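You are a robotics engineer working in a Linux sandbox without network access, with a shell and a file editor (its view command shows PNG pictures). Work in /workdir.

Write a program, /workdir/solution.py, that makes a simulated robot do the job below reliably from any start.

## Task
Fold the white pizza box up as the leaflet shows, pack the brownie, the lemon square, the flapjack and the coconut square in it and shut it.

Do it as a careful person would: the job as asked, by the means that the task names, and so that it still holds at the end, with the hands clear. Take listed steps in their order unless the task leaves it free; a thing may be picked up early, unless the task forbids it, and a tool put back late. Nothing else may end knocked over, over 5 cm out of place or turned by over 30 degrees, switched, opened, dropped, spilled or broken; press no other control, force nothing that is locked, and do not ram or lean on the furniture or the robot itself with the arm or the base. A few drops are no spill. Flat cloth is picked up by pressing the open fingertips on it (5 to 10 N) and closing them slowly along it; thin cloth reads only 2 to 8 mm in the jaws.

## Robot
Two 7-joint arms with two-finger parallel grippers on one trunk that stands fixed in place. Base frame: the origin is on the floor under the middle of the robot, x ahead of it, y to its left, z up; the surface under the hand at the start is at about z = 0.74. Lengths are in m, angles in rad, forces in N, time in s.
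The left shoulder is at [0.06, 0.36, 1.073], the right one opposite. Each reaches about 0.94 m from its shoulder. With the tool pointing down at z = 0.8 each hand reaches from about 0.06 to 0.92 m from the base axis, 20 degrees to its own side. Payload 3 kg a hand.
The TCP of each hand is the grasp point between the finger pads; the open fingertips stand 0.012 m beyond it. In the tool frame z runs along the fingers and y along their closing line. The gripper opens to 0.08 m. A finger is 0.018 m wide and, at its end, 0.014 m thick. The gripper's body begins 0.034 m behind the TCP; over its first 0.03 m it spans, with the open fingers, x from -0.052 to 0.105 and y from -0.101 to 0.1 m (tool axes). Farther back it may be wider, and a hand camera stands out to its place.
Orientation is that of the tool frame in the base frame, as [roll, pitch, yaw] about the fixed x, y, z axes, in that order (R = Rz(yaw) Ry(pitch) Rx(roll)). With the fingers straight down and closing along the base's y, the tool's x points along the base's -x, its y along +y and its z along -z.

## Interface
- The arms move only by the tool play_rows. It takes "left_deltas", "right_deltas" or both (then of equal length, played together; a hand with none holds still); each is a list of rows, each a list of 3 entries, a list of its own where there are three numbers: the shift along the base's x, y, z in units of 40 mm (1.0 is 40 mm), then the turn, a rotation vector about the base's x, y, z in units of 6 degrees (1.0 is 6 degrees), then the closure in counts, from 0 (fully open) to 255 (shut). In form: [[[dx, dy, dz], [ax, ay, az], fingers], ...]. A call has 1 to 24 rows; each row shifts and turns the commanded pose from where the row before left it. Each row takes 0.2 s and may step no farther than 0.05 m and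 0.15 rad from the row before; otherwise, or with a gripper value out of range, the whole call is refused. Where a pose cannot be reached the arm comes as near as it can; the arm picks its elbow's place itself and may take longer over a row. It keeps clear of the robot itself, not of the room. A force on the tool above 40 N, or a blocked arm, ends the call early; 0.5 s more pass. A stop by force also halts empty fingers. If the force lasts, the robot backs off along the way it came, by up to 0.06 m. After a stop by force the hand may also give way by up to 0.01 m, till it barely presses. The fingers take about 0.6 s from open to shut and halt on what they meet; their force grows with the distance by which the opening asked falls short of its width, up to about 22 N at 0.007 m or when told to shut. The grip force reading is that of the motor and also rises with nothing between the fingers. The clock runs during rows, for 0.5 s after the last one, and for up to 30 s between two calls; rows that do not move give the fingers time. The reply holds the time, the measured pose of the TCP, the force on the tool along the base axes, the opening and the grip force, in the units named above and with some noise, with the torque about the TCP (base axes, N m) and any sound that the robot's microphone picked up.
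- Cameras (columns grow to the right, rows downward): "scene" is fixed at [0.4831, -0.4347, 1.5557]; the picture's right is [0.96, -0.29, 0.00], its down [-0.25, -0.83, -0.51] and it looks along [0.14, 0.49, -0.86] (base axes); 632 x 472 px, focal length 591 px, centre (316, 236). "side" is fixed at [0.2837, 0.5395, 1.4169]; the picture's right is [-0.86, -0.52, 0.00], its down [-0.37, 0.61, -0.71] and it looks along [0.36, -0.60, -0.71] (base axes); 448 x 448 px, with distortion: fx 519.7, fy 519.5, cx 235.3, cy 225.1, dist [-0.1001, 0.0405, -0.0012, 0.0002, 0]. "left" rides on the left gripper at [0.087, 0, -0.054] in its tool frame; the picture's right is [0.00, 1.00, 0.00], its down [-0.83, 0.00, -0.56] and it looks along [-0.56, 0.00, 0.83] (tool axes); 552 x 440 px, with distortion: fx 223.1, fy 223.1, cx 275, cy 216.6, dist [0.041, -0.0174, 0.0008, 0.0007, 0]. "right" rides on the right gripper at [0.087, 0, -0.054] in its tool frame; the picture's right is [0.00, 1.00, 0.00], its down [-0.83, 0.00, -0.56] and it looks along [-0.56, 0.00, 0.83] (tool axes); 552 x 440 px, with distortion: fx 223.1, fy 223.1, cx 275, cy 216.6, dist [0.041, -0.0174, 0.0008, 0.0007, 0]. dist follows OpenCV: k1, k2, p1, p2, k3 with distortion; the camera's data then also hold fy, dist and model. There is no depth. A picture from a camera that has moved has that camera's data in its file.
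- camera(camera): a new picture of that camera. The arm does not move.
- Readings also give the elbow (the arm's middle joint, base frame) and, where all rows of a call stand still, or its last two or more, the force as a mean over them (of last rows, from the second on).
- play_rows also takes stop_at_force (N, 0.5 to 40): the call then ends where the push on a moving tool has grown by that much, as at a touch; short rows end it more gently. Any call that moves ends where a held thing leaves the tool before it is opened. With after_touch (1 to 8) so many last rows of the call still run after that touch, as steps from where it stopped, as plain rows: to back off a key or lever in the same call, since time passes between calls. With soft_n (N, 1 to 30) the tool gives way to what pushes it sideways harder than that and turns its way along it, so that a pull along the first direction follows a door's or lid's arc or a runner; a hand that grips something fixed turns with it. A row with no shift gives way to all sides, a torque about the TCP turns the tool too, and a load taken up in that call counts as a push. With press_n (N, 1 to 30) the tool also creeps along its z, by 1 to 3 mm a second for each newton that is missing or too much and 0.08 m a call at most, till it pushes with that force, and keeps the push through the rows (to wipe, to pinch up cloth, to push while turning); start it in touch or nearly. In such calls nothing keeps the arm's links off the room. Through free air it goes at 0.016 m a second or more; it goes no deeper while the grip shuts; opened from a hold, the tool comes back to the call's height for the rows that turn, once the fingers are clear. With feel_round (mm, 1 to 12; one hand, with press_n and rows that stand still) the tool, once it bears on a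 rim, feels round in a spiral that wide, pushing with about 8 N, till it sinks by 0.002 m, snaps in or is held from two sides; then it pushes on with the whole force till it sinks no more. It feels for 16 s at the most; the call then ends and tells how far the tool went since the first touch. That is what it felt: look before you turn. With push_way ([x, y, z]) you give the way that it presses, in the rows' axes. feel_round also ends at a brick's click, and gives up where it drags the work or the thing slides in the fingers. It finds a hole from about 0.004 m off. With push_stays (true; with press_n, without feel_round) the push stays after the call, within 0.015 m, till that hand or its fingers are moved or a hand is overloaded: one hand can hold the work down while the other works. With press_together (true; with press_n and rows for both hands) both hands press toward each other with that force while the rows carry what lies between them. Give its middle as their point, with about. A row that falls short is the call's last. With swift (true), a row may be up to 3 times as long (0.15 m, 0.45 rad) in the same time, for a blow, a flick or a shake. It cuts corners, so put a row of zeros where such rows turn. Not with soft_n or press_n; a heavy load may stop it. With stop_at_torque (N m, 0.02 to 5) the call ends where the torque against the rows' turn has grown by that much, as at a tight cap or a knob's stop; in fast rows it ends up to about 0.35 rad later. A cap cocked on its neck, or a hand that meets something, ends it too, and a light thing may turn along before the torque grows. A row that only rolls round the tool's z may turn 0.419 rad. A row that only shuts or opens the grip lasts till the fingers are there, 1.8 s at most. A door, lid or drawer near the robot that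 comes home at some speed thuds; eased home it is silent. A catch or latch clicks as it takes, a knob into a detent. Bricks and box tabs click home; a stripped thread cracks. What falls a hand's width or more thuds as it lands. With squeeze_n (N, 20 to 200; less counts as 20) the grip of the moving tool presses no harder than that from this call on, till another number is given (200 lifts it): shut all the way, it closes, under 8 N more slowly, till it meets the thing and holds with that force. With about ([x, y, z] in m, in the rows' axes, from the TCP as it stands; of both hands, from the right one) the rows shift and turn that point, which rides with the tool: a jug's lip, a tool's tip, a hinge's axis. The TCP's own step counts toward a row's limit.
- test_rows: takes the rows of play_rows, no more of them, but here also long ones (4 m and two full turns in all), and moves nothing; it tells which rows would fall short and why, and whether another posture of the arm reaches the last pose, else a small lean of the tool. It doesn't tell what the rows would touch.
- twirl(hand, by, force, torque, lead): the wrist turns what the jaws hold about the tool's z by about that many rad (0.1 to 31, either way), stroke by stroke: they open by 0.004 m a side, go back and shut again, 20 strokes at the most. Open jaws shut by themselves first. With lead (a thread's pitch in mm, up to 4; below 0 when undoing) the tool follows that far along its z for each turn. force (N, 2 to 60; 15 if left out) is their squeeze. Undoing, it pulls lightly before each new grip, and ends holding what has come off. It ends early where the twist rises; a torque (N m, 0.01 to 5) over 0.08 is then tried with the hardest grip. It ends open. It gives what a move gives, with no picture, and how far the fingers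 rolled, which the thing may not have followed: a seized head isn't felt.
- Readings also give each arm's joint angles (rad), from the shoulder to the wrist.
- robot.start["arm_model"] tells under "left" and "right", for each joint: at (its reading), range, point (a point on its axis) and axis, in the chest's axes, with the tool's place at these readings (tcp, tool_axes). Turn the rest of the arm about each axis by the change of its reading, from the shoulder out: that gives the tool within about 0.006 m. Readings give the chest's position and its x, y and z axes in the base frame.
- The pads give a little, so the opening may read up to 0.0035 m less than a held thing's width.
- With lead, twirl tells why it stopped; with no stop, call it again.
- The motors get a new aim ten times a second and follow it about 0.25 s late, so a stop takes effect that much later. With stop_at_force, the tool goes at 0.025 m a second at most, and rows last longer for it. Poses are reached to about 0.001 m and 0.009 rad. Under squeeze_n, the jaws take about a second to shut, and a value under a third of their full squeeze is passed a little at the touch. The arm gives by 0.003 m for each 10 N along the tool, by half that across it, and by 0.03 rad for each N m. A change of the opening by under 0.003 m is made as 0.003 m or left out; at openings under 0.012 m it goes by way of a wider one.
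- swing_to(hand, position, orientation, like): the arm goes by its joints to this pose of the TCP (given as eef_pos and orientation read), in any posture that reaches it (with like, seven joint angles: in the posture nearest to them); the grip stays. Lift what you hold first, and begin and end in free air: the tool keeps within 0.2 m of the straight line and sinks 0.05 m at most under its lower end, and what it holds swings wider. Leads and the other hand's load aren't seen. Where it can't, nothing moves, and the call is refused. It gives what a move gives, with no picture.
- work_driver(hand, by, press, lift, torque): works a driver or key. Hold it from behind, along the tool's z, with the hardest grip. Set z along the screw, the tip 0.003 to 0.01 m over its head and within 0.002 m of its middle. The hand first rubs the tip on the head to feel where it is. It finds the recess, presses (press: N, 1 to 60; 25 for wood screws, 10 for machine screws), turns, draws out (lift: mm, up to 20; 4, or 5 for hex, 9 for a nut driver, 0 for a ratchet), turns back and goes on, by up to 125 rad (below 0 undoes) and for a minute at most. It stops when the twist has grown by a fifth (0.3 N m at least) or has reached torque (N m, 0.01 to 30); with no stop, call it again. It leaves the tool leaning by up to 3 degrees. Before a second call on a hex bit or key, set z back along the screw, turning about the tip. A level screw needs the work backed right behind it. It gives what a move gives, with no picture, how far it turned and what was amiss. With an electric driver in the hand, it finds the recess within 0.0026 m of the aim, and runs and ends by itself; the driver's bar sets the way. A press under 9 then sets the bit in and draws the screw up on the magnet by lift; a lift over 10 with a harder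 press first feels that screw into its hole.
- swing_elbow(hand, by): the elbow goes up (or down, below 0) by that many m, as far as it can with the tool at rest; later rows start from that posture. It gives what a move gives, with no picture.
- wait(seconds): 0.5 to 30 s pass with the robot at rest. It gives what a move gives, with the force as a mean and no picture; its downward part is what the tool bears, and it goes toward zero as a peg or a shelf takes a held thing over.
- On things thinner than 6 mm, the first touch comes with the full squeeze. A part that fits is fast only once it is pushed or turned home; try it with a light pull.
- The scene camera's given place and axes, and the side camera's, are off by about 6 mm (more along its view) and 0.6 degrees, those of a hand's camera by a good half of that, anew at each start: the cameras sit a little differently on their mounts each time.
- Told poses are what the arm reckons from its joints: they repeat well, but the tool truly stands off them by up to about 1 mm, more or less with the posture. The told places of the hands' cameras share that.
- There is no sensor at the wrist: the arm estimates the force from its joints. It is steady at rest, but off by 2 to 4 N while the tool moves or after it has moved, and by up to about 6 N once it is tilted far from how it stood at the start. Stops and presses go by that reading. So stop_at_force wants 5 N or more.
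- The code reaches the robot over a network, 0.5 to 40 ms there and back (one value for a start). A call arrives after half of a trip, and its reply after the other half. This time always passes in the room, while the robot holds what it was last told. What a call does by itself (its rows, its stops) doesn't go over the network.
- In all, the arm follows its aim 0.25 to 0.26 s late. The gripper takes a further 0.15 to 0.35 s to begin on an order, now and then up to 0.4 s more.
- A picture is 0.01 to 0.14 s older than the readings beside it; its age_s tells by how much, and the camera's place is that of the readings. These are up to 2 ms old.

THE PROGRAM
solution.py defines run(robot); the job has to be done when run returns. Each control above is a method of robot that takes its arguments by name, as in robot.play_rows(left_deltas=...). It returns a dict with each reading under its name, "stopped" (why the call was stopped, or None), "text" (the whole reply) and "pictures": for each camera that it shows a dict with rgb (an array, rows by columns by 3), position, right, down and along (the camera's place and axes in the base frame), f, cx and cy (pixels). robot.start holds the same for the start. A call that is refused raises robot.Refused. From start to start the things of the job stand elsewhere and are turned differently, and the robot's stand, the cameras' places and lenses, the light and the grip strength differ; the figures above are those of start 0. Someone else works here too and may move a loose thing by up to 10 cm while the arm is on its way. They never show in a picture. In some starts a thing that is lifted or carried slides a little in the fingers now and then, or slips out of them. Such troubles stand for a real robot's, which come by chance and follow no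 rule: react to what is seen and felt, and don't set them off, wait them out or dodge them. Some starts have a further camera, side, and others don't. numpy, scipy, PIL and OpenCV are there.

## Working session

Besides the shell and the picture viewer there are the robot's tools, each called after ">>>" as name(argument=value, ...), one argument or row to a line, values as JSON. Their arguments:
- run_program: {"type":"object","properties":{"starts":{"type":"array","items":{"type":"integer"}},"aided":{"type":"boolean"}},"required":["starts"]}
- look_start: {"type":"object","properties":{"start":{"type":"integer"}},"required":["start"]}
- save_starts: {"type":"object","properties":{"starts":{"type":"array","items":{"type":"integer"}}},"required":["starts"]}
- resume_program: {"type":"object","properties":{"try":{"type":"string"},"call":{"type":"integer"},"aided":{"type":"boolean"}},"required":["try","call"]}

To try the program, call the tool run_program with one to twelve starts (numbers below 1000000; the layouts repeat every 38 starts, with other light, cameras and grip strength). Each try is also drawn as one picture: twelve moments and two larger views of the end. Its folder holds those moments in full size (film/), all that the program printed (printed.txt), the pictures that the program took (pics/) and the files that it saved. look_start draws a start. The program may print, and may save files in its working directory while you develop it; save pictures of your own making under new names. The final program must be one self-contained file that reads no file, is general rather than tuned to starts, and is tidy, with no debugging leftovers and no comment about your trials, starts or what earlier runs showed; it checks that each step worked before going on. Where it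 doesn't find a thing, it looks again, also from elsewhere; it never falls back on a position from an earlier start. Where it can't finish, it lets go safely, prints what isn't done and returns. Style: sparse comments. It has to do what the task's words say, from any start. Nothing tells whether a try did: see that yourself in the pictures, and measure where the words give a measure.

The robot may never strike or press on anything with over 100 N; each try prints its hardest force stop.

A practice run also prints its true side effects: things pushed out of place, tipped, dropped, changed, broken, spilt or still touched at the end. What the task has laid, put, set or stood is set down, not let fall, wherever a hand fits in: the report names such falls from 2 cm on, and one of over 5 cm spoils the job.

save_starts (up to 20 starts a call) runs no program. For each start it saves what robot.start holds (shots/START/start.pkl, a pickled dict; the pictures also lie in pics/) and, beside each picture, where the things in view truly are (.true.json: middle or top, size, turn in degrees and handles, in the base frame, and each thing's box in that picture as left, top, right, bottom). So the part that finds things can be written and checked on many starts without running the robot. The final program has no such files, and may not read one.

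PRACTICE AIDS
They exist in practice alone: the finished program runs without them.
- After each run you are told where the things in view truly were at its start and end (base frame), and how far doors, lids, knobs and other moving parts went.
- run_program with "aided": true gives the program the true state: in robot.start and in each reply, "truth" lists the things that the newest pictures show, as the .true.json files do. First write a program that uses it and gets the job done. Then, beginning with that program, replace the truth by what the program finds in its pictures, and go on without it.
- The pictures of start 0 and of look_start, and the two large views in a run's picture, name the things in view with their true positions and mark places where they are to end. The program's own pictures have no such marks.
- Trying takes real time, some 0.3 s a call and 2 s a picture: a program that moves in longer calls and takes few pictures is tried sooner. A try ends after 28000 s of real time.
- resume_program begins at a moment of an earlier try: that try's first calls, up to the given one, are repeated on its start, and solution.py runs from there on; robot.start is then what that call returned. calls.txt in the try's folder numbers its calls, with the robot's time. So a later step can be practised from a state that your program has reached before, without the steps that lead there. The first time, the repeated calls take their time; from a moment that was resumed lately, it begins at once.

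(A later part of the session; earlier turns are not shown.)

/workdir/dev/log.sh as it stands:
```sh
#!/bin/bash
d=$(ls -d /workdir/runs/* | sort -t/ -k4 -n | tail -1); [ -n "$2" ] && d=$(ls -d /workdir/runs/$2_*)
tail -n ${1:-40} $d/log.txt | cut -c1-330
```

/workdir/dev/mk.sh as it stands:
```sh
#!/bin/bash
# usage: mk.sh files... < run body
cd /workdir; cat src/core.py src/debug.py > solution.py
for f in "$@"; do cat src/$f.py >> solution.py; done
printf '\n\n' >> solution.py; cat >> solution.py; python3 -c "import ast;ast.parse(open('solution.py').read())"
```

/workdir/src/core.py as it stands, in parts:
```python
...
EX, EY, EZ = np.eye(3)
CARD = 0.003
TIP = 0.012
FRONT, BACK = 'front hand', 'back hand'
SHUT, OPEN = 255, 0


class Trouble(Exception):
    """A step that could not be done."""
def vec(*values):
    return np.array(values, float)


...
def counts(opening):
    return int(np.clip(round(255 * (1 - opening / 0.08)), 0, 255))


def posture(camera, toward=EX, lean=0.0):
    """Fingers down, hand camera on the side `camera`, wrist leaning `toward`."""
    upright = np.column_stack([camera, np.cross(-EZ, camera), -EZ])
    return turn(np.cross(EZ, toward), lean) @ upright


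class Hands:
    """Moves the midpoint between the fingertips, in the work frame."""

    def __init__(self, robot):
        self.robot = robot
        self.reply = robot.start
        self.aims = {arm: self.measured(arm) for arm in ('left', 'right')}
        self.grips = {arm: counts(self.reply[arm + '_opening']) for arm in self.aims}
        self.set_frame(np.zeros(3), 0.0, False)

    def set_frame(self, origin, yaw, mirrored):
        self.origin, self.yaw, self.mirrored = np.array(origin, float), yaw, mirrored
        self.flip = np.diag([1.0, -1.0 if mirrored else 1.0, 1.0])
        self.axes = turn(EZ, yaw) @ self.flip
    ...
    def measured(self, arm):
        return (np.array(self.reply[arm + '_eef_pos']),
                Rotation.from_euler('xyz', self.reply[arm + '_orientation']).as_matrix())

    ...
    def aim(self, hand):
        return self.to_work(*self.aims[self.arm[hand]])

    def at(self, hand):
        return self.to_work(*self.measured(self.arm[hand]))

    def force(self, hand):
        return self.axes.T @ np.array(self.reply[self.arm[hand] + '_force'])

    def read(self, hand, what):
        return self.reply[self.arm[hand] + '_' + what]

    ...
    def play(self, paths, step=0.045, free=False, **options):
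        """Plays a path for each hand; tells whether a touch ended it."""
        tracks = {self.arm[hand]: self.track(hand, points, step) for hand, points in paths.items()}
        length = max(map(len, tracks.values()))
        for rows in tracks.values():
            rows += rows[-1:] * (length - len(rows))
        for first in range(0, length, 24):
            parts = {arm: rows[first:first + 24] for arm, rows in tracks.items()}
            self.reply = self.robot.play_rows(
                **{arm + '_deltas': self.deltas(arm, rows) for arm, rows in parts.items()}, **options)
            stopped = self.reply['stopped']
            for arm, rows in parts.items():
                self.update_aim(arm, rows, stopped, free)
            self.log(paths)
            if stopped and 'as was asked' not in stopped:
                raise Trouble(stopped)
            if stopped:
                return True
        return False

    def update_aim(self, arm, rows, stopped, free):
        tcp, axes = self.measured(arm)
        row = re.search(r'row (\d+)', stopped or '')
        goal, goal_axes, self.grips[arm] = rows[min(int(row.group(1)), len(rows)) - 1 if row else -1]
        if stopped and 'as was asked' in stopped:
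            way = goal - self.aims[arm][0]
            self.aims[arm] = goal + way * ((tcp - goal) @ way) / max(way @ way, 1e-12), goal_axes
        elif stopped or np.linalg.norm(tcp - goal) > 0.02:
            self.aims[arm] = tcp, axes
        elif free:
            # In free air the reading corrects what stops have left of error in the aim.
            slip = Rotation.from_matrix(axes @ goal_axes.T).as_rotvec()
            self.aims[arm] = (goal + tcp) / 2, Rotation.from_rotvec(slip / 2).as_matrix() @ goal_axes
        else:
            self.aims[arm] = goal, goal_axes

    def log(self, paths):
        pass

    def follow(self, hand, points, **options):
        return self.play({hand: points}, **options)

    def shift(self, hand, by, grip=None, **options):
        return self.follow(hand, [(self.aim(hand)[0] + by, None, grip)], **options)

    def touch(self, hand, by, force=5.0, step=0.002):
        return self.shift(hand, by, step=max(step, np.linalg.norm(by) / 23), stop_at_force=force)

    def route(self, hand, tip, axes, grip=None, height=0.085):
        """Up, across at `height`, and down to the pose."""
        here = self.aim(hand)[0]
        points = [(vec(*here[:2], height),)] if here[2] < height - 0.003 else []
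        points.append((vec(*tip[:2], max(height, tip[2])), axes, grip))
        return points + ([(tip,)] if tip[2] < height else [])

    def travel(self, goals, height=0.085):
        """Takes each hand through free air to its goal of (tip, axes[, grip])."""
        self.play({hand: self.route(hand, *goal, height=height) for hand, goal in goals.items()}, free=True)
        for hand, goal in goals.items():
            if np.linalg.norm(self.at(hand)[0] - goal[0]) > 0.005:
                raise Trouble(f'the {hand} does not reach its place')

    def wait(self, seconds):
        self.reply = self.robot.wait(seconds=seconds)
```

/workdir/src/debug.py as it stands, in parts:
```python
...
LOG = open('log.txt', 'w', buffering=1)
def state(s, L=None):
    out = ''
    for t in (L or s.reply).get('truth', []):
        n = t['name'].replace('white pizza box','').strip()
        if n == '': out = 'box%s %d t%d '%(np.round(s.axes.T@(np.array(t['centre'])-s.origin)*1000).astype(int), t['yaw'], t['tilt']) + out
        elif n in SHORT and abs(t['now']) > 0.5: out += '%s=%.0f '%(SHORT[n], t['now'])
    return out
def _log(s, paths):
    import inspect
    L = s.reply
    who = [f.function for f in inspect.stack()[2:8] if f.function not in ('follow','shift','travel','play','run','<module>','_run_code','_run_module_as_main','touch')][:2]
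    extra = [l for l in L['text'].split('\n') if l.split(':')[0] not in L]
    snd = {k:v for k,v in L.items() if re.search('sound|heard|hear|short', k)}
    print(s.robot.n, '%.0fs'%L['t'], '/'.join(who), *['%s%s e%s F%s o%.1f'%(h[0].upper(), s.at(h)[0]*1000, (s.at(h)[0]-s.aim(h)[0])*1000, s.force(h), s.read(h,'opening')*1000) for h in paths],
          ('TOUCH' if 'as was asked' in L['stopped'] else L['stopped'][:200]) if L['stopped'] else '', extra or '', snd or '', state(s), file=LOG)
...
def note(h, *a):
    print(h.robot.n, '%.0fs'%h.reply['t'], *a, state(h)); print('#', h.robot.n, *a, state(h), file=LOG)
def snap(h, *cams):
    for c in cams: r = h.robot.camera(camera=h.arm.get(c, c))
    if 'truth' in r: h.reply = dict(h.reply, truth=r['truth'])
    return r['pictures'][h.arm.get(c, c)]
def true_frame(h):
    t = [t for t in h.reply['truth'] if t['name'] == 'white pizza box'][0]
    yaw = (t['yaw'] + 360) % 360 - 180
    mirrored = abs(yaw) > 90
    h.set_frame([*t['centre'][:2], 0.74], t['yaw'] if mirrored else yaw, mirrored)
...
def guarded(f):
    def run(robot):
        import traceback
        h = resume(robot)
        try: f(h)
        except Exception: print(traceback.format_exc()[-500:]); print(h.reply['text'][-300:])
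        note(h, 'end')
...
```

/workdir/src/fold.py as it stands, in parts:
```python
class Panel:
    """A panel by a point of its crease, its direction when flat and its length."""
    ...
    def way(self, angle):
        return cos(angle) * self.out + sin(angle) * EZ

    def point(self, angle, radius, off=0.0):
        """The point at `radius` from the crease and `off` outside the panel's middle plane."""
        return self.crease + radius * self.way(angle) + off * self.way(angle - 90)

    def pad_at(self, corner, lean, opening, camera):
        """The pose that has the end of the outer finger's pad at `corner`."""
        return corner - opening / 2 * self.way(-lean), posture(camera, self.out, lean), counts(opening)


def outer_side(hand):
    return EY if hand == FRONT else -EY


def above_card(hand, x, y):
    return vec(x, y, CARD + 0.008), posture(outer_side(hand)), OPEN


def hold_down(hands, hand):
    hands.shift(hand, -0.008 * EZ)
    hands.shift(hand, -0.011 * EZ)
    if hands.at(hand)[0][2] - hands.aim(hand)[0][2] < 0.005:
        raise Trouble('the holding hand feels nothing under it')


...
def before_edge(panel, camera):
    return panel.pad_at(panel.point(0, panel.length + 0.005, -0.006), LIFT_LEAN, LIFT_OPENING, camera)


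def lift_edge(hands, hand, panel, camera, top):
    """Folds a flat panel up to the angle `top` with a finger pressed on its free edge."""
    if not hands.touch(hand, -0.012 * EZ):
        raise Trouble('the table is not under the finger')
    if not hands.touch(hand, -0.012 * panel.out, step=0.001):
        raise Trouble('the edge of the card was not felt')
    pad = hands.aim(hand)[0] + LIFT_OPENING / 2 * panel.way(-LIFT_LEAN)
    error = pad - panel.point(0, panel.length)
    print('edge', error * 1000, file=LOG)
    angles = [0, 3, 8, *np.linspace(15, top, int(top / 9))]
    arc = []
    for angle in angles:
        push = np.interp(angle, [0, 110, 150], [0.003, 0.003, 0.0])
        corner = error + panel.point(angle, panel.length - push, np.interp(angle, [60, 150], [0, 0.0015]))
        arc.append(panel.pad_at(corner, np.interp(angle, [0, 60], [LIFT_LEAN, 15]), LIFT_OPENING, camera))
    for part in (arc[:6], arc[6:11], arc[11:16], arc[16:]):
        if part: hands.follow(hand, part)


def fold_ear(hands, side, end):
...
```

>>> run_program(
  starts=[29,0],
  aided=true,
)

```text
start 29: the program ran to its end; ended at 22 s after 14 calls; force stops 0; side effects: none; picture: runs/013_start29/film.png
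truly, at the start (base frame, m): white pizza box middle [0.607, 0.027, 0.741], turned 179.0 degrees; brownie middle [0.798, 0.124, 0.759], turned -93.0 degrees; white pizza box inside top [0.607, 0.026, 0.743], turned 179.0 degrees; lemon square middle [0.795, 0.042, 0.759], turned -90.0 degrees; flapjack middle [0.793, -0.04, 0.759], turned -95.0 degrees; coconut square middle [0.79, -0.121, 0.759], turned -91.0 degrees; white pizza box lid middle [0.602, -0.189, 0.741], turned to 0.0 degrees (shut 90.0, open 0.0); blue lolly stick middle [0.563, 0.377, 0.797], turned -90.0 degrees; white pizza box lid flap middle [0.6, -0.29, 0.741], turned to 0.0 degrees (shut 90.0, open 0.0); purple lolly stick middle [0.638, 0.377, 0.797], turned -90.0 degrees; white pizza box left lid wing middle [0.698, -0.194, 0.741], turned to 0.0 degrees (shut 90.0, open 0.0); white pizza box right lid wing middle [0.506, -0.19, 0.741], turned to 0.0 degrees (shut 90.0, open 0.0); green lolly stick middle [0.713, 0.377, 0.797], turned -90.0 degrees; white pizza box back wall middle [0.604, -0.083, 0.741], turned to -0.0 degrees (shut 90.0, open 0.0); orange lolly stick middle [0.563, 0.453, 0.797], turned -90.0 degrees; yellow lolly stick middle [0.638, 0.453, 0.797], turned -90.0 degrees
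truly, at the end (base frame, m): white pizza box middle [0.606, 0.033, 0.742], turned 180.0 degrees; brownie middle [0.798, 0.124, 0.759], turned -93.0 degrees; white pizza box inside top [0.606, 0.031, 0.743], turned 180.0 degrees; lemon square middle [0.795, 0.042, 0.759], turned -90.0 degrees; flapjack middle [0.793, -0.04, 0.759], turned -95.0 degrees; coconut square middle [0.79, -0.121, 0.759], turned -91.0 degrees; white pizza box right back ear middle [0.5, -0.076, 0.742], turned to 0.0 degrees (shut 90.0, open 0.0); white pizza box right front ear middle [0.501, 0.146, 0.742], turned to 0.0 degrees (shut 90.0, open 0.0); white pizza box wall top middle [0.607, 0.171, 0.742], turned to 0.6 degrees (shut 90.0, open 0.0); white pizza box front wall middle [0.607, 0.144, 0.742], turned to -0.0 degrees (shut 90.0, open 0.0); white pizza box inner wall middle [0.607, 0.198, 0.742], turned to -0.0 degrees (shut 90.0, open 0.0); white pizza box right lid wing middle [0.509, -0.186, 0.741], turned to 0.0 degrees (shut 90.0, open 0.0); white pizza box back wall middle [0.605, -0.078, 0.741], turned to 0.0 degrees (shut 90.0, open 0.0); white pizza box right side middle [0.5, 0.034, 0.742], turned to -0.0 degrees (shut 90.0, open 0.0); white pizza box lid middle [0.604, -0.183, 0.741], turned to 0.0 degrees (shut 90.0, open 0.0); white pizza box left front ear middle [0.712, 0.145, 0.742], turned to -0.0 degrees (shut 90.0, open 0.0)
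truly, parts that move: white pizza box lid turns from 90 (shut) to 0 (open) degrees: 0 at the start, 0 to 0 on the way, 0 at the end; white pizza box lid flap turns from 90 (shut) to 0 (open) degrees: 0 at the start, 0 to 0 on the way, 0 at the end; white pizza box left lid wing turns from 90 (shut) to 0 (open) degrees: 0 at the start, 0 to 0 on the way, 0 at the end; white pizza box right lid wing turns from 90 (shut) to 0 (open) degrees: 0 at the start, 0 to 0 on the way, 0 at the end; white pizza box back wall turns from 90 (shut) to 0 (open) degrees: -0 at the start, -0 to -0 on the way, 0 at the end; white pizza box inner wall turns from 90 (shut) to 0 (open) degrees: 0 at the start, 0 to 0 on the way, -0 at the end; white pizza box wall top turns from 90 (shut) to 0 (open) degrees: -0 at the start, -0 to 0.6 on the way, 0.6 at the end; white pizza box front wall turns from 90 (shut) to 0 (open) degrees: -0 at the start, -0.1 to -0 on the way, -0 at the end
12 18s pressed box[-1  6  2] 180 t0 top=1 bEF=1 
13 20s rest box[-1  6  2] 180 t0 top=1 bEF=1 
8, in run
    fold_ear(h,side,end)
    ~~~~~~~~^^^^^^^^^^^^
  File "solution.py", line 293, in fold_ear
    hands.travel({hand: before_edge(ear, -EX), holder: above_card(holder, side * 0.06, -0.19 if end > 0 else 0.128)})
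    ~~~~~~~~~~~~^^^^^^^^^^^^^^^^^^^^^^^^^^^^^^^^^^^^^^^^^^^^^^^^^^^^^^^^^^^^^^^^^^^^^^^^^^^^^^^^^^^^^^^^^^^^^^^^^^^^^
  File "solution.py", line 172, in travel
    raise Trouble(f'the {hand} does not reach its place')
<run_path>.Trouble: the front hand does not reach its place

0.042, 0.255, 0.555]
right_elbow: [0.2659, -0.2641, 1.3078]
left joints allow a turn about the tool's z of: [3.142, -4.014]
right joints allow a turn about the tool's z of: [2.269, -4.887]
chest position: [0.0002, -0.0001, 1.073]
chest axes: [[1.0, 0.0, -0.0002], [0.0, 1.0, 0.0], [0.0002, 0.0, 1.0]]
14 22s end box[0 0 2] 180 t0 top=1

start 0: the program ran to its end; ended at 22 s after 14 calls; force stops 0; side effects: none; picture: runs/013_start0/film.png
truly, at the start (base frame, m): white pizza box middle [0.602, 0.075, 0.741], turned 169.0 degrees; brownie middle [0.801, 0.123, 0.759], turned -92.0 degrees; white pizza box inside top [0.602, 0.073, 0.743], turned 169.0 degrees; lemon square middle [0.801, 0.041, 0.759], turned -88.0 degrees; flapjack middle [0.801, -0.041, 0.759], turned -93.0 degrees; coconut square middle [0.801, -0.123, 0.759], turned -89.0 degrees; white pizza box lid flap middle [0.542, -0.236, 0.741], turned to 0.0 degrees (shut 90.0, open 0.0); purple lolly stick middle [0.638, 0.327, 0.797], turned -90.0 degrees; blue lolly stick middle [0.563, 0.327, 0.797], turned -90.0 degrees; white pizza box lid middle [0.561, -0.137, 0.741], turned to 0.0 degrees (shut 90.0, open 0.0); white pizza box right lid wing middle [0.466, -0.122, 0.741], turned to 0.0 degrees (shut 90.0, open 0.0); green lolly stick middle [0.713, 0.327, 0.797], turned -90.0 degrees; yellow lolly stick middle [0.638, 0.403, 0.797], turned -90.0 degrees; orange lolly stick middle [0.563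, 0.403, 0.797], turned -90.0 degrees; red lolly stick middle [0.713, 0.403, 0.797], turned -90.0 degrees; stick holder middle [0.638, 0.365, 0.769], turned -90.0 degrees
truly, at the end (base frame, m): white pizza box middle [0.604, 0.078, 0.741], turned 169.0 degrees; brownie middle [0.801, 0.123, 0.759], turned -92.0 degrees; white pizza box inside top [0.604, 0.076, 0.743], turned 169.0 degrees; lemon square middle [0.801, 0.041, 0.759], turned -88.0 degrees; flapjack middle [0.801, -0.041, 0.759], turned -93.0 degrees; coconut square middle [0.801, -0.123, 0.759], turned -89.0 degrees; white pizza box right back ear middle [0.48, -0.011, 0.742], turned to 0.0 degrees (shut 90.0, open 0.0); white pizza box right front ear middle [0.521, 0.208, 0.742], turned to 0.0 degrees (shut 90.0, open 0.0); white pizza box wall top middle [0.629, 0.213, 0.742], turned to 0.2 degrees (shut 90.0, open 0.0); white pizza box front wall middle [0.624, 0.186, 0.741], turned to -0.0 degrees (shut 90.0, open 0.0); white pizza box inner wall middle [0.634, 0.24, 0.742], turned to -0.0 degrees (shut 90.0, open 0.0); white pizza box right lid wing middle [0.469, -0.12, 0.741], turned to 0.0 degrees (shut 90.0, open 0.0); white pizza box back wall middle [0.583, -0.031, 0.741], turned to -0.0 degrees (shut 90.0, open 0.0); blue lolly stick middle [0.563, 0.327, 0.797], turned -90.0 degrees; white pizza box right side middle [0.5, 0.097, 0.741], turned to -0.0 degrees (shut 90.0, open 0.0); purple lolly stick middle [0.638, 0.327, 0.797], turned -90.0 degrees
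truly, parts that move: white pizza box lid flap turns from 90 (shut) to 0 (open) degrees: 0 at the start, 0 to 0 on the way, 0 at the end; white pizza box lid turns from 90 (shut) to 0 (open) degrees: 0 at the start, 0 to 0 on the way, 0 at the end; white pizza box right lid wing turns from 90 (shut) to 0 (open) degrees: 0 at the start, 0 to 0 on the way, 0 at the end; white pizza box inner wall turns from 90 (shut) to 0 (open) degrees: 0 at the start, 0 to 0 on the way, -0 at the end; white pizza box wall top turns from 90 (shut) to 0 (open) degrees: -0 at the start, -0 to 0.2 on the way, 0.2 at the end; white pizza box left back ear turns from 90 (shut) to 0 (open) degrees: 0 at the start, 0 to 1.3 on the way, 1.3 at the end; white pizza box left front ear turns from 90 (shut) to 0 (open) degrees: -0 at the start, -0 to -0 on the way, -0 at the end; white pizza box front wall turns from 90 (shut) to 0 (open) degrees: -0 at the start, -0 to -0 on the way, -0 at the end
12 18s pressed box[1 3 1] 169 t0 bEF=1 
13 20s rest box[1 3 2] 169 t0 bEF=1 
8, in run
    fold_ear(h,side,end)
    ~~~~~~~~^^^^^^^^^^^^
  File "solution.py", line 293, in fold_ear
    hands.travel({hand: before_edge(ear, -EX), holder: above_card(holder, side * 0.06, -0.19 if end > 0 else 0.128)})
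    ~~~~~~~~~~~~^^^^^^^^^^^^^^^^^^^^^^^^^^^^^^^^^^^^^^^^^^^^^^^^^^^^^^^^^^^^^^^^^^^^^^^^^^^^^^^^^^^^^^^^^^^^^^^^^^^^^
  File "solution.py", line 172, in travel
    raise Trouble(f'the {hand} does not reach its place')
<run_path>.Trouble: the front hand does not reach its place

0.274, 0.93]
right_elbow: [0.2581, -0.2321, 1.2991]
left joints allow a turn about the tool's z of: [2.793, -4.189]
right joints allow a turn about the tool's z of: [1.92, -5.236]
chest position: [-0.0004, -0.0002, 1.0731]
chest axes: [[1.0, 0.0, 0.0003], [0.0, 1.0, 0.0002], [-0.0003, -0.0002, 1.0]]
14 22s end box[0 0 1] 169 t0
```

```bash
cd /workdir; ls runs | tail -2; dev/log.sh 70 013
```

```text
013_start0
013_start29
==> /workdir/runs/013_start0 <==

==> /workdir/runs/013_start29/log.txt <==
1 3s  F[-49.5 199.7 149.9] e[ 0.3 -0.2 -0. ] F[-0.7 -0.8  0.1] o80.0 B[ -50.5 -200.2  150.1] e[-0.2 -0.1  0.1] F[-0.6 -1.8 -0.6] o80.0    box[0 0 1] 179 t0 
3 5s fold_ear B[ 114.2 -117.1   10.1] e[0.1 0.5 0.4] F[ 0.1  0.3 -0.2] o49.9 F[ 59.4 127.7  11.9] e[-0.3 -0.2  0.5] F[-0.1  1.1  1.7] o80.0    box[0 0 1] 179 t0 
4 6s hold_down/fold_ear F[ 59.8 127.7   4.2] e[ 0.1 -0.2  0.8] F[-0.1 -2.6 -1. ] o80.0    box[0 0 1] 179 t0 
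5 6s hold_down/fold_ear F[ 60.7 127.1   2.6] e[ 1.  -0.8 10.2] F[-5.8  0.2 19.7] o80.0    box[0 0 2] 179 t0 top=1 
6 8s lift_edge/fold_ear B[ 113.  -117.8    3.6] e[-1.1 -0.2 -0. ] F[-0.1  0.2  0.4] o49.9 TOUCH   box[0 0 2] 179 t0 top=1 
7 10s lift_edge/fold_ear B[ 113.7 -109.8    3.6] e[-0.4 -0.  -0. ] F[-0.4 -1.5  0.1] o50.1 TOUCH   box[-1  3  2] 179 t0 top=1 
edge [0.1 3.3 0.4]
8 12s lift_edge/fold_ear B[113.4 -99.2  33.8] e[-0.7 -0.4 -0.5] F[ 0.6 -0.1 -1.7] o49.9    box[-1  6  2] 180 t0 bEF=1 top=1 
9 14s lift_edge/fold_ear B[114.2 -67.8  58.4] e[ 0.  -0.1 -0.5] F[-1.   1.  -1.9] o49.9    box[-1  6  2] 180 t0 top=1 bEF=1 
10 15s lift_edge/fold_ear B[113.  -29.2  53.9] e[-1.2  0.  -0.3] F[-0.3  0.4 -0.5] o49.9    box[-1  6  1] 180 t0 top=1 bEF=1 
11 16s lift_edge/fold_ear B[113.3  -2.6  23.5] e[-0.8  0.2 -0.5] F[ 0.3 -1.   0.8] o49.9    box[-1  6  2] 180 t0 top=1 bEF=1 
# 12 pressed box[-1  6  2] 180 t0 top=1 bEF=1 
13 20s fold_ear B[113.2  -3.2  93.5] e[-0.9 -0.4 -0.5] F[-0.3  0.9 -1.1] o49.9    box[-1  6  2] 180 t0 top=1 bEF=1 
# 13 rest box[-1  6  2] 180 t0 top=1 bEF=1 
14 22s fold_ear B[-114.9 -118.4    9.3] e[-0.5 -0.2  0. ] F[-1.5 -0.2 -0.8] o49.9 F[-59.7 127.2  20.9] e[ 0.1 -0.4  5. ] F[-0.1  0.  -0.4] o80.0    box[0 0 2] 180 t0 top=1 
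# 14 end box[0 0 2] 180 t0 top=1 tail: error reading '/workdir/runs/013_start0': Is a directory
```

```bash
cd /workdir
cat > dev/log.sh <<'EOF'
#!/bin/bash
# log.sh N [start] [run]
r=${3:-$(ls /workdir/runs | sort -n | tail -1 | cut -d_ -f1)}
d=$(ls -d /workdir/runs/${r}_*${2} | head -1)
tail -n ${1:-40} $d/log.txt | cut -c1-300
EOF
python3 - <<'EOF'
s=open('src/core.py').read()
s=s.replace("""    def route(self""","""    def press(self, hand, force):
        \"\"\"Presses down, and goes on pressing till the hand is moved.\"\"\"
        self.follow(hand, [(self.aim(hand)[0],)] * 3, press_n=force, push_way=[0, 0, -1], push_stays=True)
        self.settle(hand)

    def settle(self, hand):
        self.aims[self.arm[hand]] = self.measured(self.arm[hand])

    def route(self""")
open('src/core.py','w').write(s)
s=open('src/fold.py').read()
s=s.replace("""    hands.shift(hand, -0.008 * EZ)
    hands.shift(hand, -0.011 * EZ)
    if hands.at(hand)[0][2] - hands.aim(hand)[0][2] < 0.005:
        raise Trouble('the holding hand feels nothing under it')
""","""    hands.shift(hand, -0.008 * EZ)
    hands.press(hand, 20)
""")
open('src/fold.py','w').write(s)
s=open('src/debug.py').read()
s=s.replace("for h in paths],","for h in paths], *['(%s z%.1f Fz%.0f)'%(h[0], s.at(h)[0][2]*1000, s.force(h)[2]) for h in (FRONT,BACK) if h not in paths],")
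s=s.replace("if l.split(':')[0] not in L]","if l.split(':')[0] not in L and 'joints allow a turn' not in l]")
s=s.replace("print(traceback.format_exc()[-500:]); print(h.reply['text'][-300:])","print(traceback.format_exc(), file=LOG); print(traceback.format_exc().split('\\n')[-2])")
s=s.replace("    print(h.robot.n, '%.0fs'%h.reply['t'], *a, state(h)); print('#'","    print('#'")
open('src/debug.py','w').write(s)
EOF
dev/mk.sh fold <<'EOF'
@guarded
def run(h):
    h.travel({FRONT:(vec(-.05,.2,.15),posture(EY)), BACK:(vec(-.05,-.2,.15),posture(-EX))})
    snap(h,'scene')
    for side,end in ((1,-1),(-1,-1),(-1,1),(1,1)):
        true_frame(h)
        fold_ear(h,side,end)
EOF
```

```text
(no output)
```

>>> run_program(
  starts=[29],
  aided=true,
)

```text
start 29: the program ran to its end; ended at 23 s after 14 calls; force stops 0; side effects: bake box front is still touched; bake box roll is still touched; bake box right front ear is still touched; picture: runs/014_start29/film.png
truly, at the start (base frame, m): white pizza box middle [0.607, 0.027, 0.741], turned 179.0 degrees; brownie middle [0.798, 0.124, 0.759], turned -93.0 degrees; white pizza box inside top [0.607, 0.026, 0.743], turned 179.0 degrees; lemon square middle [0.795, 0.042, 0.759], turned -90.0 degrees; flapjack middle [0.793, -0.04, 0.759], turned -95.0 degrees; coconut square middle [0.79, -0.121, 0.759], turned -91.0 degrees; white pizza box lid middle [0.602, -0.189, 0.741], turned to 0.0 degrees (shut 90.0, open 0.0); blue lolly stick middle [0.563, 0.377, 0.797], turned -90.0 degrees; white pizza box lid flap middle [0.6, -0.29, 0.741], turned to 0.0 degrees (shut 90.0, open 0.0); purple lolly stick middle [0.638, 0.377, 0.797], turned -90.0 degrees; white pizza box left lid wing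 middle [0.698, -0.194, 0.741], turned to 0.0 degrees (shut 90.0, open 0.0); white pizza box right lid wing middle [0.506, -0.19, 0.741], turned to 0.0 degrees (shut 90.0, open 0.0); green lolly stick middle [0.713, 0.377, 0.797], turned -90.0 degrees; white pizza box back wall middle [0.604, -0.083, 0.741], turned to -0.0 degrees (shut 90.0, open 0.0); orange lolly stick middle [0.563, 0.453, 0.797], turned -90.0 degrees; yellow lolly stick middle [0.638, 0.453, 0.797], turned -90.0 degrees
truly, at the end (base frame, m): white pizza box middle [0.608, 0.027, 0.742], turned 179.0 degrees; brownie middle [0.798, 0.124, 0.759], turned -93.0 degrees; white pizza box inside top [0.608, 0.025, 0.743], turned 179.0 degrees; lemon square middle [0.795, 0.042, 0.759], turned -90.0 degrees; flapjack middle [0.793, -0.04, 0.759], turned -95.0 degrees; coconut square middle [0.79, -0.121, 0.759], turned -91.0 degrees; white pizza box right back ear middle [0.501, -0.081, 0.742], turned to 0.0 degrees (shut 90.0, open 0.0); white pizza box right front ear middle [0.505, 0.142, 0.741], turned to -0.0 degrees (shut 90.0, open 0.0); white pizza box wall top middle [0.611, 0.165, 0.742], turned to 0.7 degrees (shut 90.0, open 0.0); white pizza box front wall middle [0.611, 0.138, 0.741], turned to -0.0 degrees (shut 90.0, open 0.0); white pizza box inner wall middle [0.612, 0.192, 0.742], turned to -0.0 degrees (shut 90.0, open 0.0); white pizza box right lid wing middle [0.509, -0.19, 0.741], turned to -0.0 degrees (shut 90.0, open 0.0); white pizza box back wall middle [0.606, -0.084, 0.742], turned to -0.0 degrees (shut 90.0, open 0.0); white pizza box right side middle [0.503, 0.029, 0.742], turned to -0.0 degrees (shut 90.0, open 0.0); white pizza box lid middle [0.604, -0.189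, 0.741], turned to 0.0 degrees (shut 90.0, open 0.0); white pizza box left front ear middle [0.716, 0.137, 0.742], turned to 0.1 degrees (shut 90.0, open 0.0)
truly, parts that move: white pizza box lid turns from 90 (shut) to 0 (open) degrees: 0 at the start, 0 to 0 on the way, 0 at the end; white pizza box lid flap turns from 90 (shut) to 0 (open) degrees: 0 at the start, 0 to 0 on the way, 0 at the end; white pizza box left lid wing turns from 90 (shut) to 0 (open) degrees: 0 at the start, 0 to 0 on the way, 0 at the end; white pizza box right lid wing turns from 90 (shut) to 0 (open) degrees: 0 at the start, 0 to 0 on the way, -0 at the end; white pizza box back wall turns from 90 (shut) to 0 (open) degrees: -0 at the start, -0 to -0 on the way, -0 at the end; white pizza box inner wall turns from 90 (shut) to 0 (open) degrees: 0 at the start, 0 to 0 on the way, -0 at the end; white pizza box wall top turns from 90 (shut) to 0 (open) degrees: -0 at the start, -0 to 0.7 on the way, 0.7 at the end; white pizza box front wall turns from 90 (shut) to 0 (open) degrees: -0 at the start, -0.1 to -0 on the way, -0 at the end
<run_path>.Trouble: the front hand does not reach its place
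```

```bash
cd /workdir; dev/log.sh 70
```

```text
1 3s  F[-50.5 199.6 150.2] e[-0.2 -0.2  0.1] F[-0.9 -0.1  0.4] o80.0 B[ -50.2 -200.1  149.8] e[-0.1 -0.1 -0.1] F[-1.4 -1.   0.3] o80.0    box[0 0 1] 179 t0 
3 5s fold_ear B[ 113.9 -117.7    9.5] e[-0.1  0.2  0.1] F[-0.   0.3 -0.2] o49.9 F[ 59.2 127.7  11.4] e[-0.4 -0.1  0.2] F[0.1 0.8 1.8] o80.0    box[0 0 1] 179 t0 
4 6s hold_down/fold_ear F[ 60.1 127.7   3.8] e[ 0.5 -0.1  0.6] F[-0.3 -1.8 -0.3] o80.0 (b z9.1 Fz-0)    box[0 0 1] 179 t0 
5 7s press/hold_down F[ 61.  127.3   2.6] e[ 1.4 -0.6 -0.6] F[-6.4 -0.  20.1] o80.0 (b z9.6 Fz0)    box[0 0 2] 179 t0 
6 8s lift_edge/fold_ear B[ 113.  -117.8    4.1] e[-1.  0. -0.] F[-0.7  0.7 -0.8] o49.9 (f z2.6 Fz20) TOUCH   box[0 0 2] 179 t0 
7 10s lift_edge/fold_ear B[ 113.2 -114.     4. ] e[-0.7 -0.  -0.1] F[-0.4 -1.5 -1.2] o50.1 (f z2.6 Fz20) TOUCH   box[0 0 2] 179 t0 
edge [-0.1 -1.   0.9]
8 12s lift_edge/fold_ear B[ 114.2 -105.7   35.3] e[ 0.3 -2.6  0.5] F[-0.7 -3.9  1.6] o51.1 (f z2.6 Fz19)    box[1 0 1] 179 t0 bEF=31 
9 13s lift_edge/fold_ear B[114.3 -72.2  62.4] e[ 0.4 -0.2  3. ] F[-2.5 -2.9  5.2] o50.1 (f z2.6 Fz19)    box[1 0 1] 179 t0 bEF=77 
10 15s lift_edge/fold_ear B[113.  -33.9  53.7] e[-0.9 -0.3 -1. ] F[-1.4 -0.8 -1.3] o49.9 (f z2.6 Fz20)    box[1 0 2] 179 t0 bEF=121 
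11 17s lift_edge/fold_ear B[113.8  -6.9  22.8] e[-0.2  0.2 -1.7] F[-0.1 -0.8 -0.2] o50.1 (f z2.6 Fz20)    box[1 0 2] 179 t0 bEF=167 
# 12 pressed box[1 0 2] 179 t0 bEF=167 
13 21s fold_ear B[113.6  -7.2  93.2] e[-0.4 -0.1 -1.3] F[-0.8 -0.2  0.1] o49.9 (f z2.6 Fz20)    box[1 0 2] 179 t0 bEF=93 
# 13 rest box[1 0 2] 179 t0 bEF=93 
14 23s fold_ear B[-114.6 -118.1    7.8] e[-0.3 -0.  -0.7] F[-0.3  0.7 -0.4] o49.9 F[-60.7 128.4   2.9] e[-0.4  0.2 -4. ] F[-3.4 -0.2  8.7] o79.8    box[0 0 2] 179 t0 top=1 
Traceback (most recent call last):
  File "solution.py", line 233, in run
    try: f(h)
         ~^^^
  File "solution.py", line 314, in run
    fold_ear(h,side,end)
    ~~~~~~~~^^^^^^^^^^^^
  File "solution.py", line 299, in fold_ear
    hands.travel({hand: before_edge(ear, -EX), holder: above_card(holder, side * 0.06, -0.19 if end > 0 else 0.128)})
    ~~~~~~~~~~~~^^^^^^^^^^^^^^^^^^^^^^^^^^^^^^^^^^^^^^^^^^^^^^^^^^^^^^^^^^^^^^^^^^^^^^^^^^^^^^^^^^^^^^^^^^^^^^^^^^^^^
  File "solution.py", line 180, in travel
    raise Trouble(f'the {hand} does not reach its place')
<run_path>.Trouble: the front hand does not reach its place

# 14 end box[0 0 2] 179 t0 top=1 
```

```bash
cd /workdir; python3 - <<'EOF'
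s=open('src/core.py').read()
s=s.replace("""        self.settle(hand)

    def settle(self, hand):
        self.aims[self.arm[hand]] = self.measured(self.arm[hand])
""","""        tcp, axes = self.measured(self.arm[hand])
        self.aims[self.arm[hand]] = tcp - GIVE * force * EZ, self.aims[self.arm[hand]][1]
""")
s=s.replace("TIP = 0.012\n","TIP = 0.012\nFINGER = 0.014\nGIVE = 0.00055\n")
s=s.replace("""        for hand, goal in goals.items():
            if np.linalg.norm(self.at(hand)[0] - goal[0]) > 0.005:
                raise Trouble(f'the {hand} does not reach its place')
""","""        for limit in (0.0012, 0.004):
            off = {hand: [goal] for hand, goal in goals.items()
                   if np.linalg.norm(self.at(hand)[0] - goal[0]) > limit}
            if off and limit > 0.002:
                raise Trouble(f'the {next(iter(off))} does not reach its place')
            if off:
                self.play(off, free=True)
""")
s=s.replace("""            slip = Rotation.from_matrix(axes @ goal_axes.T).as_rotvec()
            self.aims[arm] = (goal + tcp) / 2, Rotation.from_rotvec(slip / 2).as_matrix() @ goal_axes
""","""            share = 1.0 if np.linalg.norm(tcp - goal) > 0.0012 else 0.5
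            slip = Rotation.from_matrix(axes @ goal_axes.T).as_rotvec()
            self.aims[arm] = goal + share * (tcp - goal), Rotation.from_rotvec(slip / 2).as_matrix() @ goal_axes
""")
s=s.replace("range(0, length, 24)","range(0, length, self.batch)").replace("first + 24]","first + self.batch]")
s=s.replace('''in the work frame."""

    def __init__''','''in the work frame."""

    batch = 24

    def __init__''')
open('src/core.py','w').write(s)
s=open('src/fold.py').read()
s=s.replace("""    if not hands.touch(hand, -0.012 * panel.out, step=0.001):
""","""    low = hands.aim(hand)[0] - 0.0008 * EZ
    if not hands.follow(hand, [(low,), (low - 0.012 * panel.out,)], step=0.001, stop_at_force=5):
""")
s=s.replace("""    for part in (arc[:6], arc[6:11], arc[11:16], arc[16:]):
        if part: hands.follow(hand, part)
""","""    hands.follow(hand, arc)
""")
s+='''

def push_side(hands, hand, side, first=0.0):
    """Stands a side up by a finger on the edge of the ear that is nearer to the hand."""
    wall = Panel(side * 0.0817, 0.083 * outer_side(hand)[1], side * EX, 0.0463)

    def pose(angle, gap=0.0):
        return wall.pad_at(wall.point(angle, wall.length + gap, -0.033), 0.0, 0.08, outer_side(hand))

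    hands.travel({hand: pose(first, 0.006)}, height=0.09)
    hands.follow(hand, [pose(angle) for angle in np.linspace(first, 90, int(2 + (90 - first) / 8))])


def raise_sides(hands):
    hands.travel({BACK: above_card(BACK, 0.0, -0.16), FRONT: (vec(0.09, 0.083, 0.09), posture(EY), OPEN)})
    hold_down(hands, BACK)
    push_side(hands, FRONT, 1)
    hands.wait(1.5)
    note(hands, 'far side held')
    push_side(hands, FRONT, -1)
    hands.press(FRONT, 12)
    push_side(hands, BACK, 1, 35)
    hands.press(BACK, 22)
    note(hands, 'sides')


def roll_pose(wall, fold, lean, opening):
    """The pose that has the back of the inner finger on the outside of the inner wall."""
    front = Panel(0.0, 0.0867, EY, 0.048)
    hinge = front.point(wall, 0.048) + 0.0066 * front.way(wall + fold / 2)
    slope = wall + fold
    edge = hinge + 0.0452 * front.way(slope) + CARD / 2 * front.way(slope - 90)
    corner = edge - 0.011 * front.way(max(slope, 90 - lean))
    return corner + (FINGER + opening / 2) * front.way(-lean), posture(-EX, EY, lean), counts(opening)


def roll_front(hands):
    inner = Panel(0.0, 0.1395, EY, 0.047)
    hands.travel({FRONT: before_edge(inner, -EX)})
    lift_edge(hands, FRONT, inner, -EX, 70)
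    hands.shift(FRONT, 0.04 * EY + 0.015 * EZ)
    note(hands, 'inner lifted')
    tip, axes, grip = roll_pose(0, 22, 5, 0.035)
    hands.travel({FRONT: (tip + 0.012 * EY, axes, grip)}, height=0.06)
    hands.batch = 2
    steps = [(0, 24, 5), (5, 28, 8), (12, 31, 12), (20, 34, 16), (30, 37, 20), (40, 41, 22), (50, 44, 22),
             (60, 47, 22), (70, 51, 22), (80, 55, 22), (90, 60, 22), (91, 70, 22)]
    path = [roll_pose(*step, 0.035) for step in steps]
    path += [(vec(0, y, z), posture(-EX, EY, lean)) for y, z, lean in
             ((0.074, 0.049, 22), (0.074, 0.042, 18), (0.073, 0.035, 14), (0.072, 0.027, 12), (0.072, 0.019, 12))]
    hands.follow(FRONT, path)
    hands.batch = 24
    note(hands, 'rolled')
    for opening, lean in ((0.026, 9), (0.017, 5), (0.008, 2)):
        hands.follow(FRONT, [(vec(0, 0.0882 - max(opening, 0.0096) / 2, 0.019), posture(-EX, EY, lean), counts(opening))] * 3)
    note(hands, 'closed')
'''
open('src/fold.py','w').write(s)
EOF
dev/mk.sh fold <<'EOF'
@guarded
def run(h):
    h.travel({FRONT:(vec(-.05,.2,.15),posture(EY)), BACK:(vec(-.05,-.2,.15),posture(-EX))})
    snap(h,'scene')
    for side,end in ((1,-1),(-1,-1),(-1,1),(1,1)):
        true_frame(h)
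        fold_ear(h,side,end)
    true_frame(h)
    raise_sides(h)
    snap(h,'side','scene')
    true_frame(h)
    roll_front(h)
    snap(h,'side',FRONT,BACK,'scene')
EOF
```

```text
(no output)
```

>>> run_program(
  starts=[29],
  aided=true,
)

```text
start 29: the program ran to its end; ended at 94 s after 54 calls; force stops 1, the hardest at 40 N; side effects: bake box left back ear is still touched; picture: runs/015_start29/film.png
truly, at the start (base frame, m): white pizza box middle [0.607, 0.027, 0.741], turned 179.0 degrees; brownie middle [0.798, 0.124, 0.759], turned -93.0 degrees; white pizza box inside top [0.607, 0.026, 0.743], turned 179.0 degrees; lemon square middle [0.795, 0.042, 0.759], turned -90.0 degrees; flapjack middle [0.793, -0.04, 0.759], turned -95.0 degrees; coconut square middle [0.79, -0.121, 0.759], turned -91.0 degrees; white pizza box lid middle [0.602, -0.189, 0.741], turned to 0.0 degrees (shut 90.0, open 0.0); blue lolly stick middle [0.563, 0.377, 0.797], turned -90.0 degrees; white pizza box lid flap middle [0.6, -0.29, 0.741], turned to 0.0 degrees (shut 90.0, open 0.0); purple lolly stick middle [0.638, 0.377, 0.797], turned -90.0 degrees; white pizza box left lid wing middle [0.698, -0.194, 0.741], turned to 0.0 degrees (shut 90.0, open 0.0); white pizza box right lid wing middle [0.506, -0.19, 0.741], turned to 0.0 degrees (shut 90.0, open 0.0); green lolly stick middle [0.713, 0.377, 0.797], turned -90.0 degrees; white pizza box back wall middle [0.604, -0.083, 0.741], turned to -0.0 degrees (shut 90.0, open 0.0); orange lolly stick middle [0.563, 0.453, 0.797], turned -90.0 degrees; yellow lolly stick middle [0.638, 0.453, 0.797], turned -90.0 degrees
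truly, at the end (base frame, m): white pizza box middle [0.58, 0.03, 0.742], turned 177.0 degrees; brownie middle [0.798, 0.124, 0.759], turned -93.0 degrees; white pizza box inside top [0.58, 0.028, 0.743], turned 177.0 degrees; lemon square middle [0.795, 0.042, 0.759], turned -90.0 degrees; flapjack middle [0.793, -0.04, 0.759], turned -95.0 degrees; coconut square middle [0.79, -0.121, 0.759], turned -91.0 degrees; white pizza box inner wall middle [0.588, 0.195, 0.742], turned to -0.0 degrees (shut 90.0, open 0.0); white pizza box wall top middle [0.586, 0.168, 0.742], turned to 0.3 degrees (shut 90.0, open 0.0); white pizza box front wall middle [0.585, 0.14, 0.742], turned to -0.0 degrees (shut 90.0, open 0.0); white pizza box left back ear middle [0.682, -0.058, 0.768], turned to 91.5 degrees (shut 90.0, open 0.0); white pizza box back wall middle [0.575, -0.081, 0.742], turned to 0.1 degrees (shut 90.0, open 0.0); white pizza box right front ear middle [0.48, 0.147, 0.742], turned to 0.2 degrees (shut 90.0, open 0.0); white pizza box left front ear middle [0.691, 0.137, 0.742], turned to 0.0 degrees (shut 90.0, open 0.0); white pizza box left side middle [0.686, 0.025, 0.741], turned to -0.0 degrees (shut 90.0, open 0.0); white pizza box lid middle [0.57, -0.187, 0.742], turned to -0.1 degrees (shut 90.0, open 0.0); white pizza box left lid wing middle [0.665, -0.194, 0.742], turned to 0.1 degrees (shut 90.0, open 0.0)
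truly, parts that move: white pizza box lid turns from 90 (shut) to 0 (open) degrees: 0 at the start, -0.2 to 0.1 on the way, -0.1 at the end; white pizza box lid flap turns from 90 (shut) to 0 (open) degrees: 0 at the start, 0 to 0 on the way, 0 at the end; white pizza box left lid wing turns from 90 (shut) to 0 (open) degrees: 0 at the start, 0 to 0.1 on the way, 0.1 at the end; white pizza box right lid wing turns from 90 (shut) to 0 (open) degrees: 0 at the start, 0 to 0.2 on the way, 0.2 at the end; white pizza box back wall turns from 90 (shut) to 0 (open) degrees: -0 at the start, -0.1 to 0.3 on the way, 0.1 at the end; white pizza box inner wall turns from 90 (shut) to 0 (open) degrees: 0 at the start, 0 to 0 on the way, -0 at the end; white pizza box wall top turns from 90 (shut) to 0 (open) degrees: -0 at the start, -0 to 0.3 on the way, 0.3 at the end; white pizza box front wall turns from 90 (shut) to 0 (open) degrees: -0 at the start, -0.1 to -0 on the way, -0 at the end
<run_path>.Trouble: stopped in row 15 (left hand): the force on the tool passed its limit at 40 N (the readings are from after the stop); the commanded pose is now the measured one
```

```bash
cd /workdir; dev/log.sh 200 | grep -E '^#|^edge|Trouble' ; echo; dev/log.sh 200 | sed -n '/raise_sides/,$p' | grep -v '^#'
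```

```text
edge [ 0.  -1.   0.3]
# 9 pressed box[0 0 2] 179 t0 bEF=166 
# 10 rest box[0 0 2] 179 t0 bEF=92 
edge [-0.3 -4.8  0.5]
# 18 pressed box[1 0 2] 179 t0 
# 19 rest box[1 0 2] 179 t0 
edge [-0.1  3.5 -0.7]
# 27 pressed box[0 0 2] 179 t0 
# 28 rest box[0 0 2] 179 t0 
edge [ 0.1  5.1 -0.3]
# 36 pressed box[0 0 2] 179 t0 bEF=92 
# 37 rest box[0 0 2] 179 t0 bEF=92 
# 44 far side held box[1 0 2] 179 t0 
# 51 sides box[-25   2   1] 178 t0 bEF=93 sideF=6 
    raise Trouble(stopped)
<run_path>.Trouble: stopped in row 15 (left hand): the force on the tool passed its limit at 40 N (the readings are from after the stop); the commanded pose is now the measured one
# 54 end box[-3  1  1] 177 t0 bEF=92 

38 69s raise_sides B[  -0.6 -159.9   12.3] e[-0.  0.  0.] F[ 0.7  1.2 -0.8] o80.0 F[90.7 83.  88.5] e[ 0. -0.  0.] F[-1.5 -1.5 -1. ] o80.0    box[0 0 2] 179 t0 bEF=92 
39 70s raise_sides B[  -0.4 -160.1   11.4] e[-0.2 -0.   0.2] F[ 1.6  1.2 -0.2] o80.0 F[90.4 83.3 89.5] e[ 0.2  0.1 -0.2] F[-0.9 -1.2 -1.1] o80.0    box[0 0 2] 179 t0 bEF=92 
40 71s hold_down/raise_sides B[  -0.1 -160.     3.8] e[0.1 0.1 0.6] F[-2.1 -2.5  6.9] o80.0 (f z89.5 Fz-1)    box[0 0 2] 179 t0 bEF=92 
41 72s press/hold_down B[   0.6 -159.9    3.6] e[0.8 0.2 0.4] F[-6.6 -3.8 20.4] o79.8 (f z89.9 Fz-1)    box[1 0 2] 179 t0 bEF=92 
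42 73s push_side/raise_sides F[93.8 83.  35. ] e[-0.1  0.   0.3] F[-0.2 -0.7 -1.6] o80.0 (b z3.6 Fz21)    box[1 0 2] 179 t0 bEF=92 
43 76s push_side/raise_sides F[ 8.5 83.4 47.7] e[-0.2  0.4 -0.1] F[ 0.7 -0.9  0.5] o80.0 (b z3.7 Fz20)    box[1 0 2] 179 t0 
45 80s push_side/raise_sides F[-94.3  83.6  34.2] e[-0.1  0.3 -0.1] F[-0.5 -0.8 -0.3] o80.0 (b z3.7 Fz21)    box[1 0 2] 179 t0 bEF=92 
46 83s push_side/raise_sides F[-9.6 83.2 48.3] e[-0.9  0.2  0.5] F[-0.1 -0.7 -0.4] o80.0 (b z3.7 Fz20)    box[1 0 2] 179 t0 bEF=92 
47 84s press/raise_sides F[-9.3 83.4 31.9] e[ -0.6   0.4 -15.9] F[-1.  -1.3  1.3] o80.0 (b z3.7 Fz20)    box[1 0 2] 179 t0 
48 86s push_side/raise_sides B[ 65.2 -82.8  61.1] e[-0.  0.  0.] F[-0.1  0.6  0.8] o80.0 (f z16.7 Fz-0)    box[1 0 2] 179 t0 bEF=92 
49 87s push_side/raise_sides B[ 65.1 -83.3  58.3] e[-0.3 -0.2 -0.1] F[-0.4  1.2  0.4] o80.0 (f z16.7 Fz-0)    box[1 0 2] 179 t0 bEF=92 
50 89s push_side/raise_sides B[ 13.4 -82.3  56.9] e[4.7 0.7 9.1] F[ 6.1  2.  15.9] o80.0 (f z16.8 Fz-0)    box[-25   3   1] 178 t0 bEF=92 sideF=8 
51 90s press/raise_sides B[ 14.4 -81.6  56.1] e[5.7 1.4 8.3] F[ 5.4  1.9 21.6] o80.0 (f z16.9 Fz-0)    box[-25   2   1] 178 t0 bEF=93 sideF=6 
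54 94s roll_front F[ -1.6 166.5   2.7] e[0. 0. 0.] F[ 1.7 -0.7 -0.1] o49.9 (b z55.9 Fz0) stopped in row 15 (left hand): the force on the tool passed its limit at 40 N (the readings are from after the stop); the commanded pose is now the measured one   box[-3  1  1] 177 t0 bEF=92 
Traceback (most recent call last):
  File "solution.py", line 240, in run
    try: f(h)
         ~^^^
  File "solution.py", line 382, in run
    roll_front(h)
    ~~~~~~~~~~^^^
  File "solution.py", line 351, in roll_front
    hands.travel({FRONT: before_edge(inner, -EX)})
    ~~~~~~~~~~~~^^^^^^^^^^^^^^^^^^^^^^^^^^^^^^^^^^
  File "solution.py", line 180, in travel
    self.play({hand: self.route(hand, *goal, height=height) for hand, goal in goals.items()}, free=True)
    ~~~~~~~~~^^^^^^^^^^^^^^^^^^^^^^^^^^^^^^^^^^^^^^^^^^^^^^^^^^^^^^^^^^^^^^^^^^^^^^^^^^^^^^^^^^^^^^^^^^^
  File "solution.py", line 131, in play
    raise Trouble(stopped)
<run_path>.Trouble: stopped in row 15 (left hand): the force on the tool passed its limit at 40 N (the readings are from after the stop); the commanded pose is now the measured one
```

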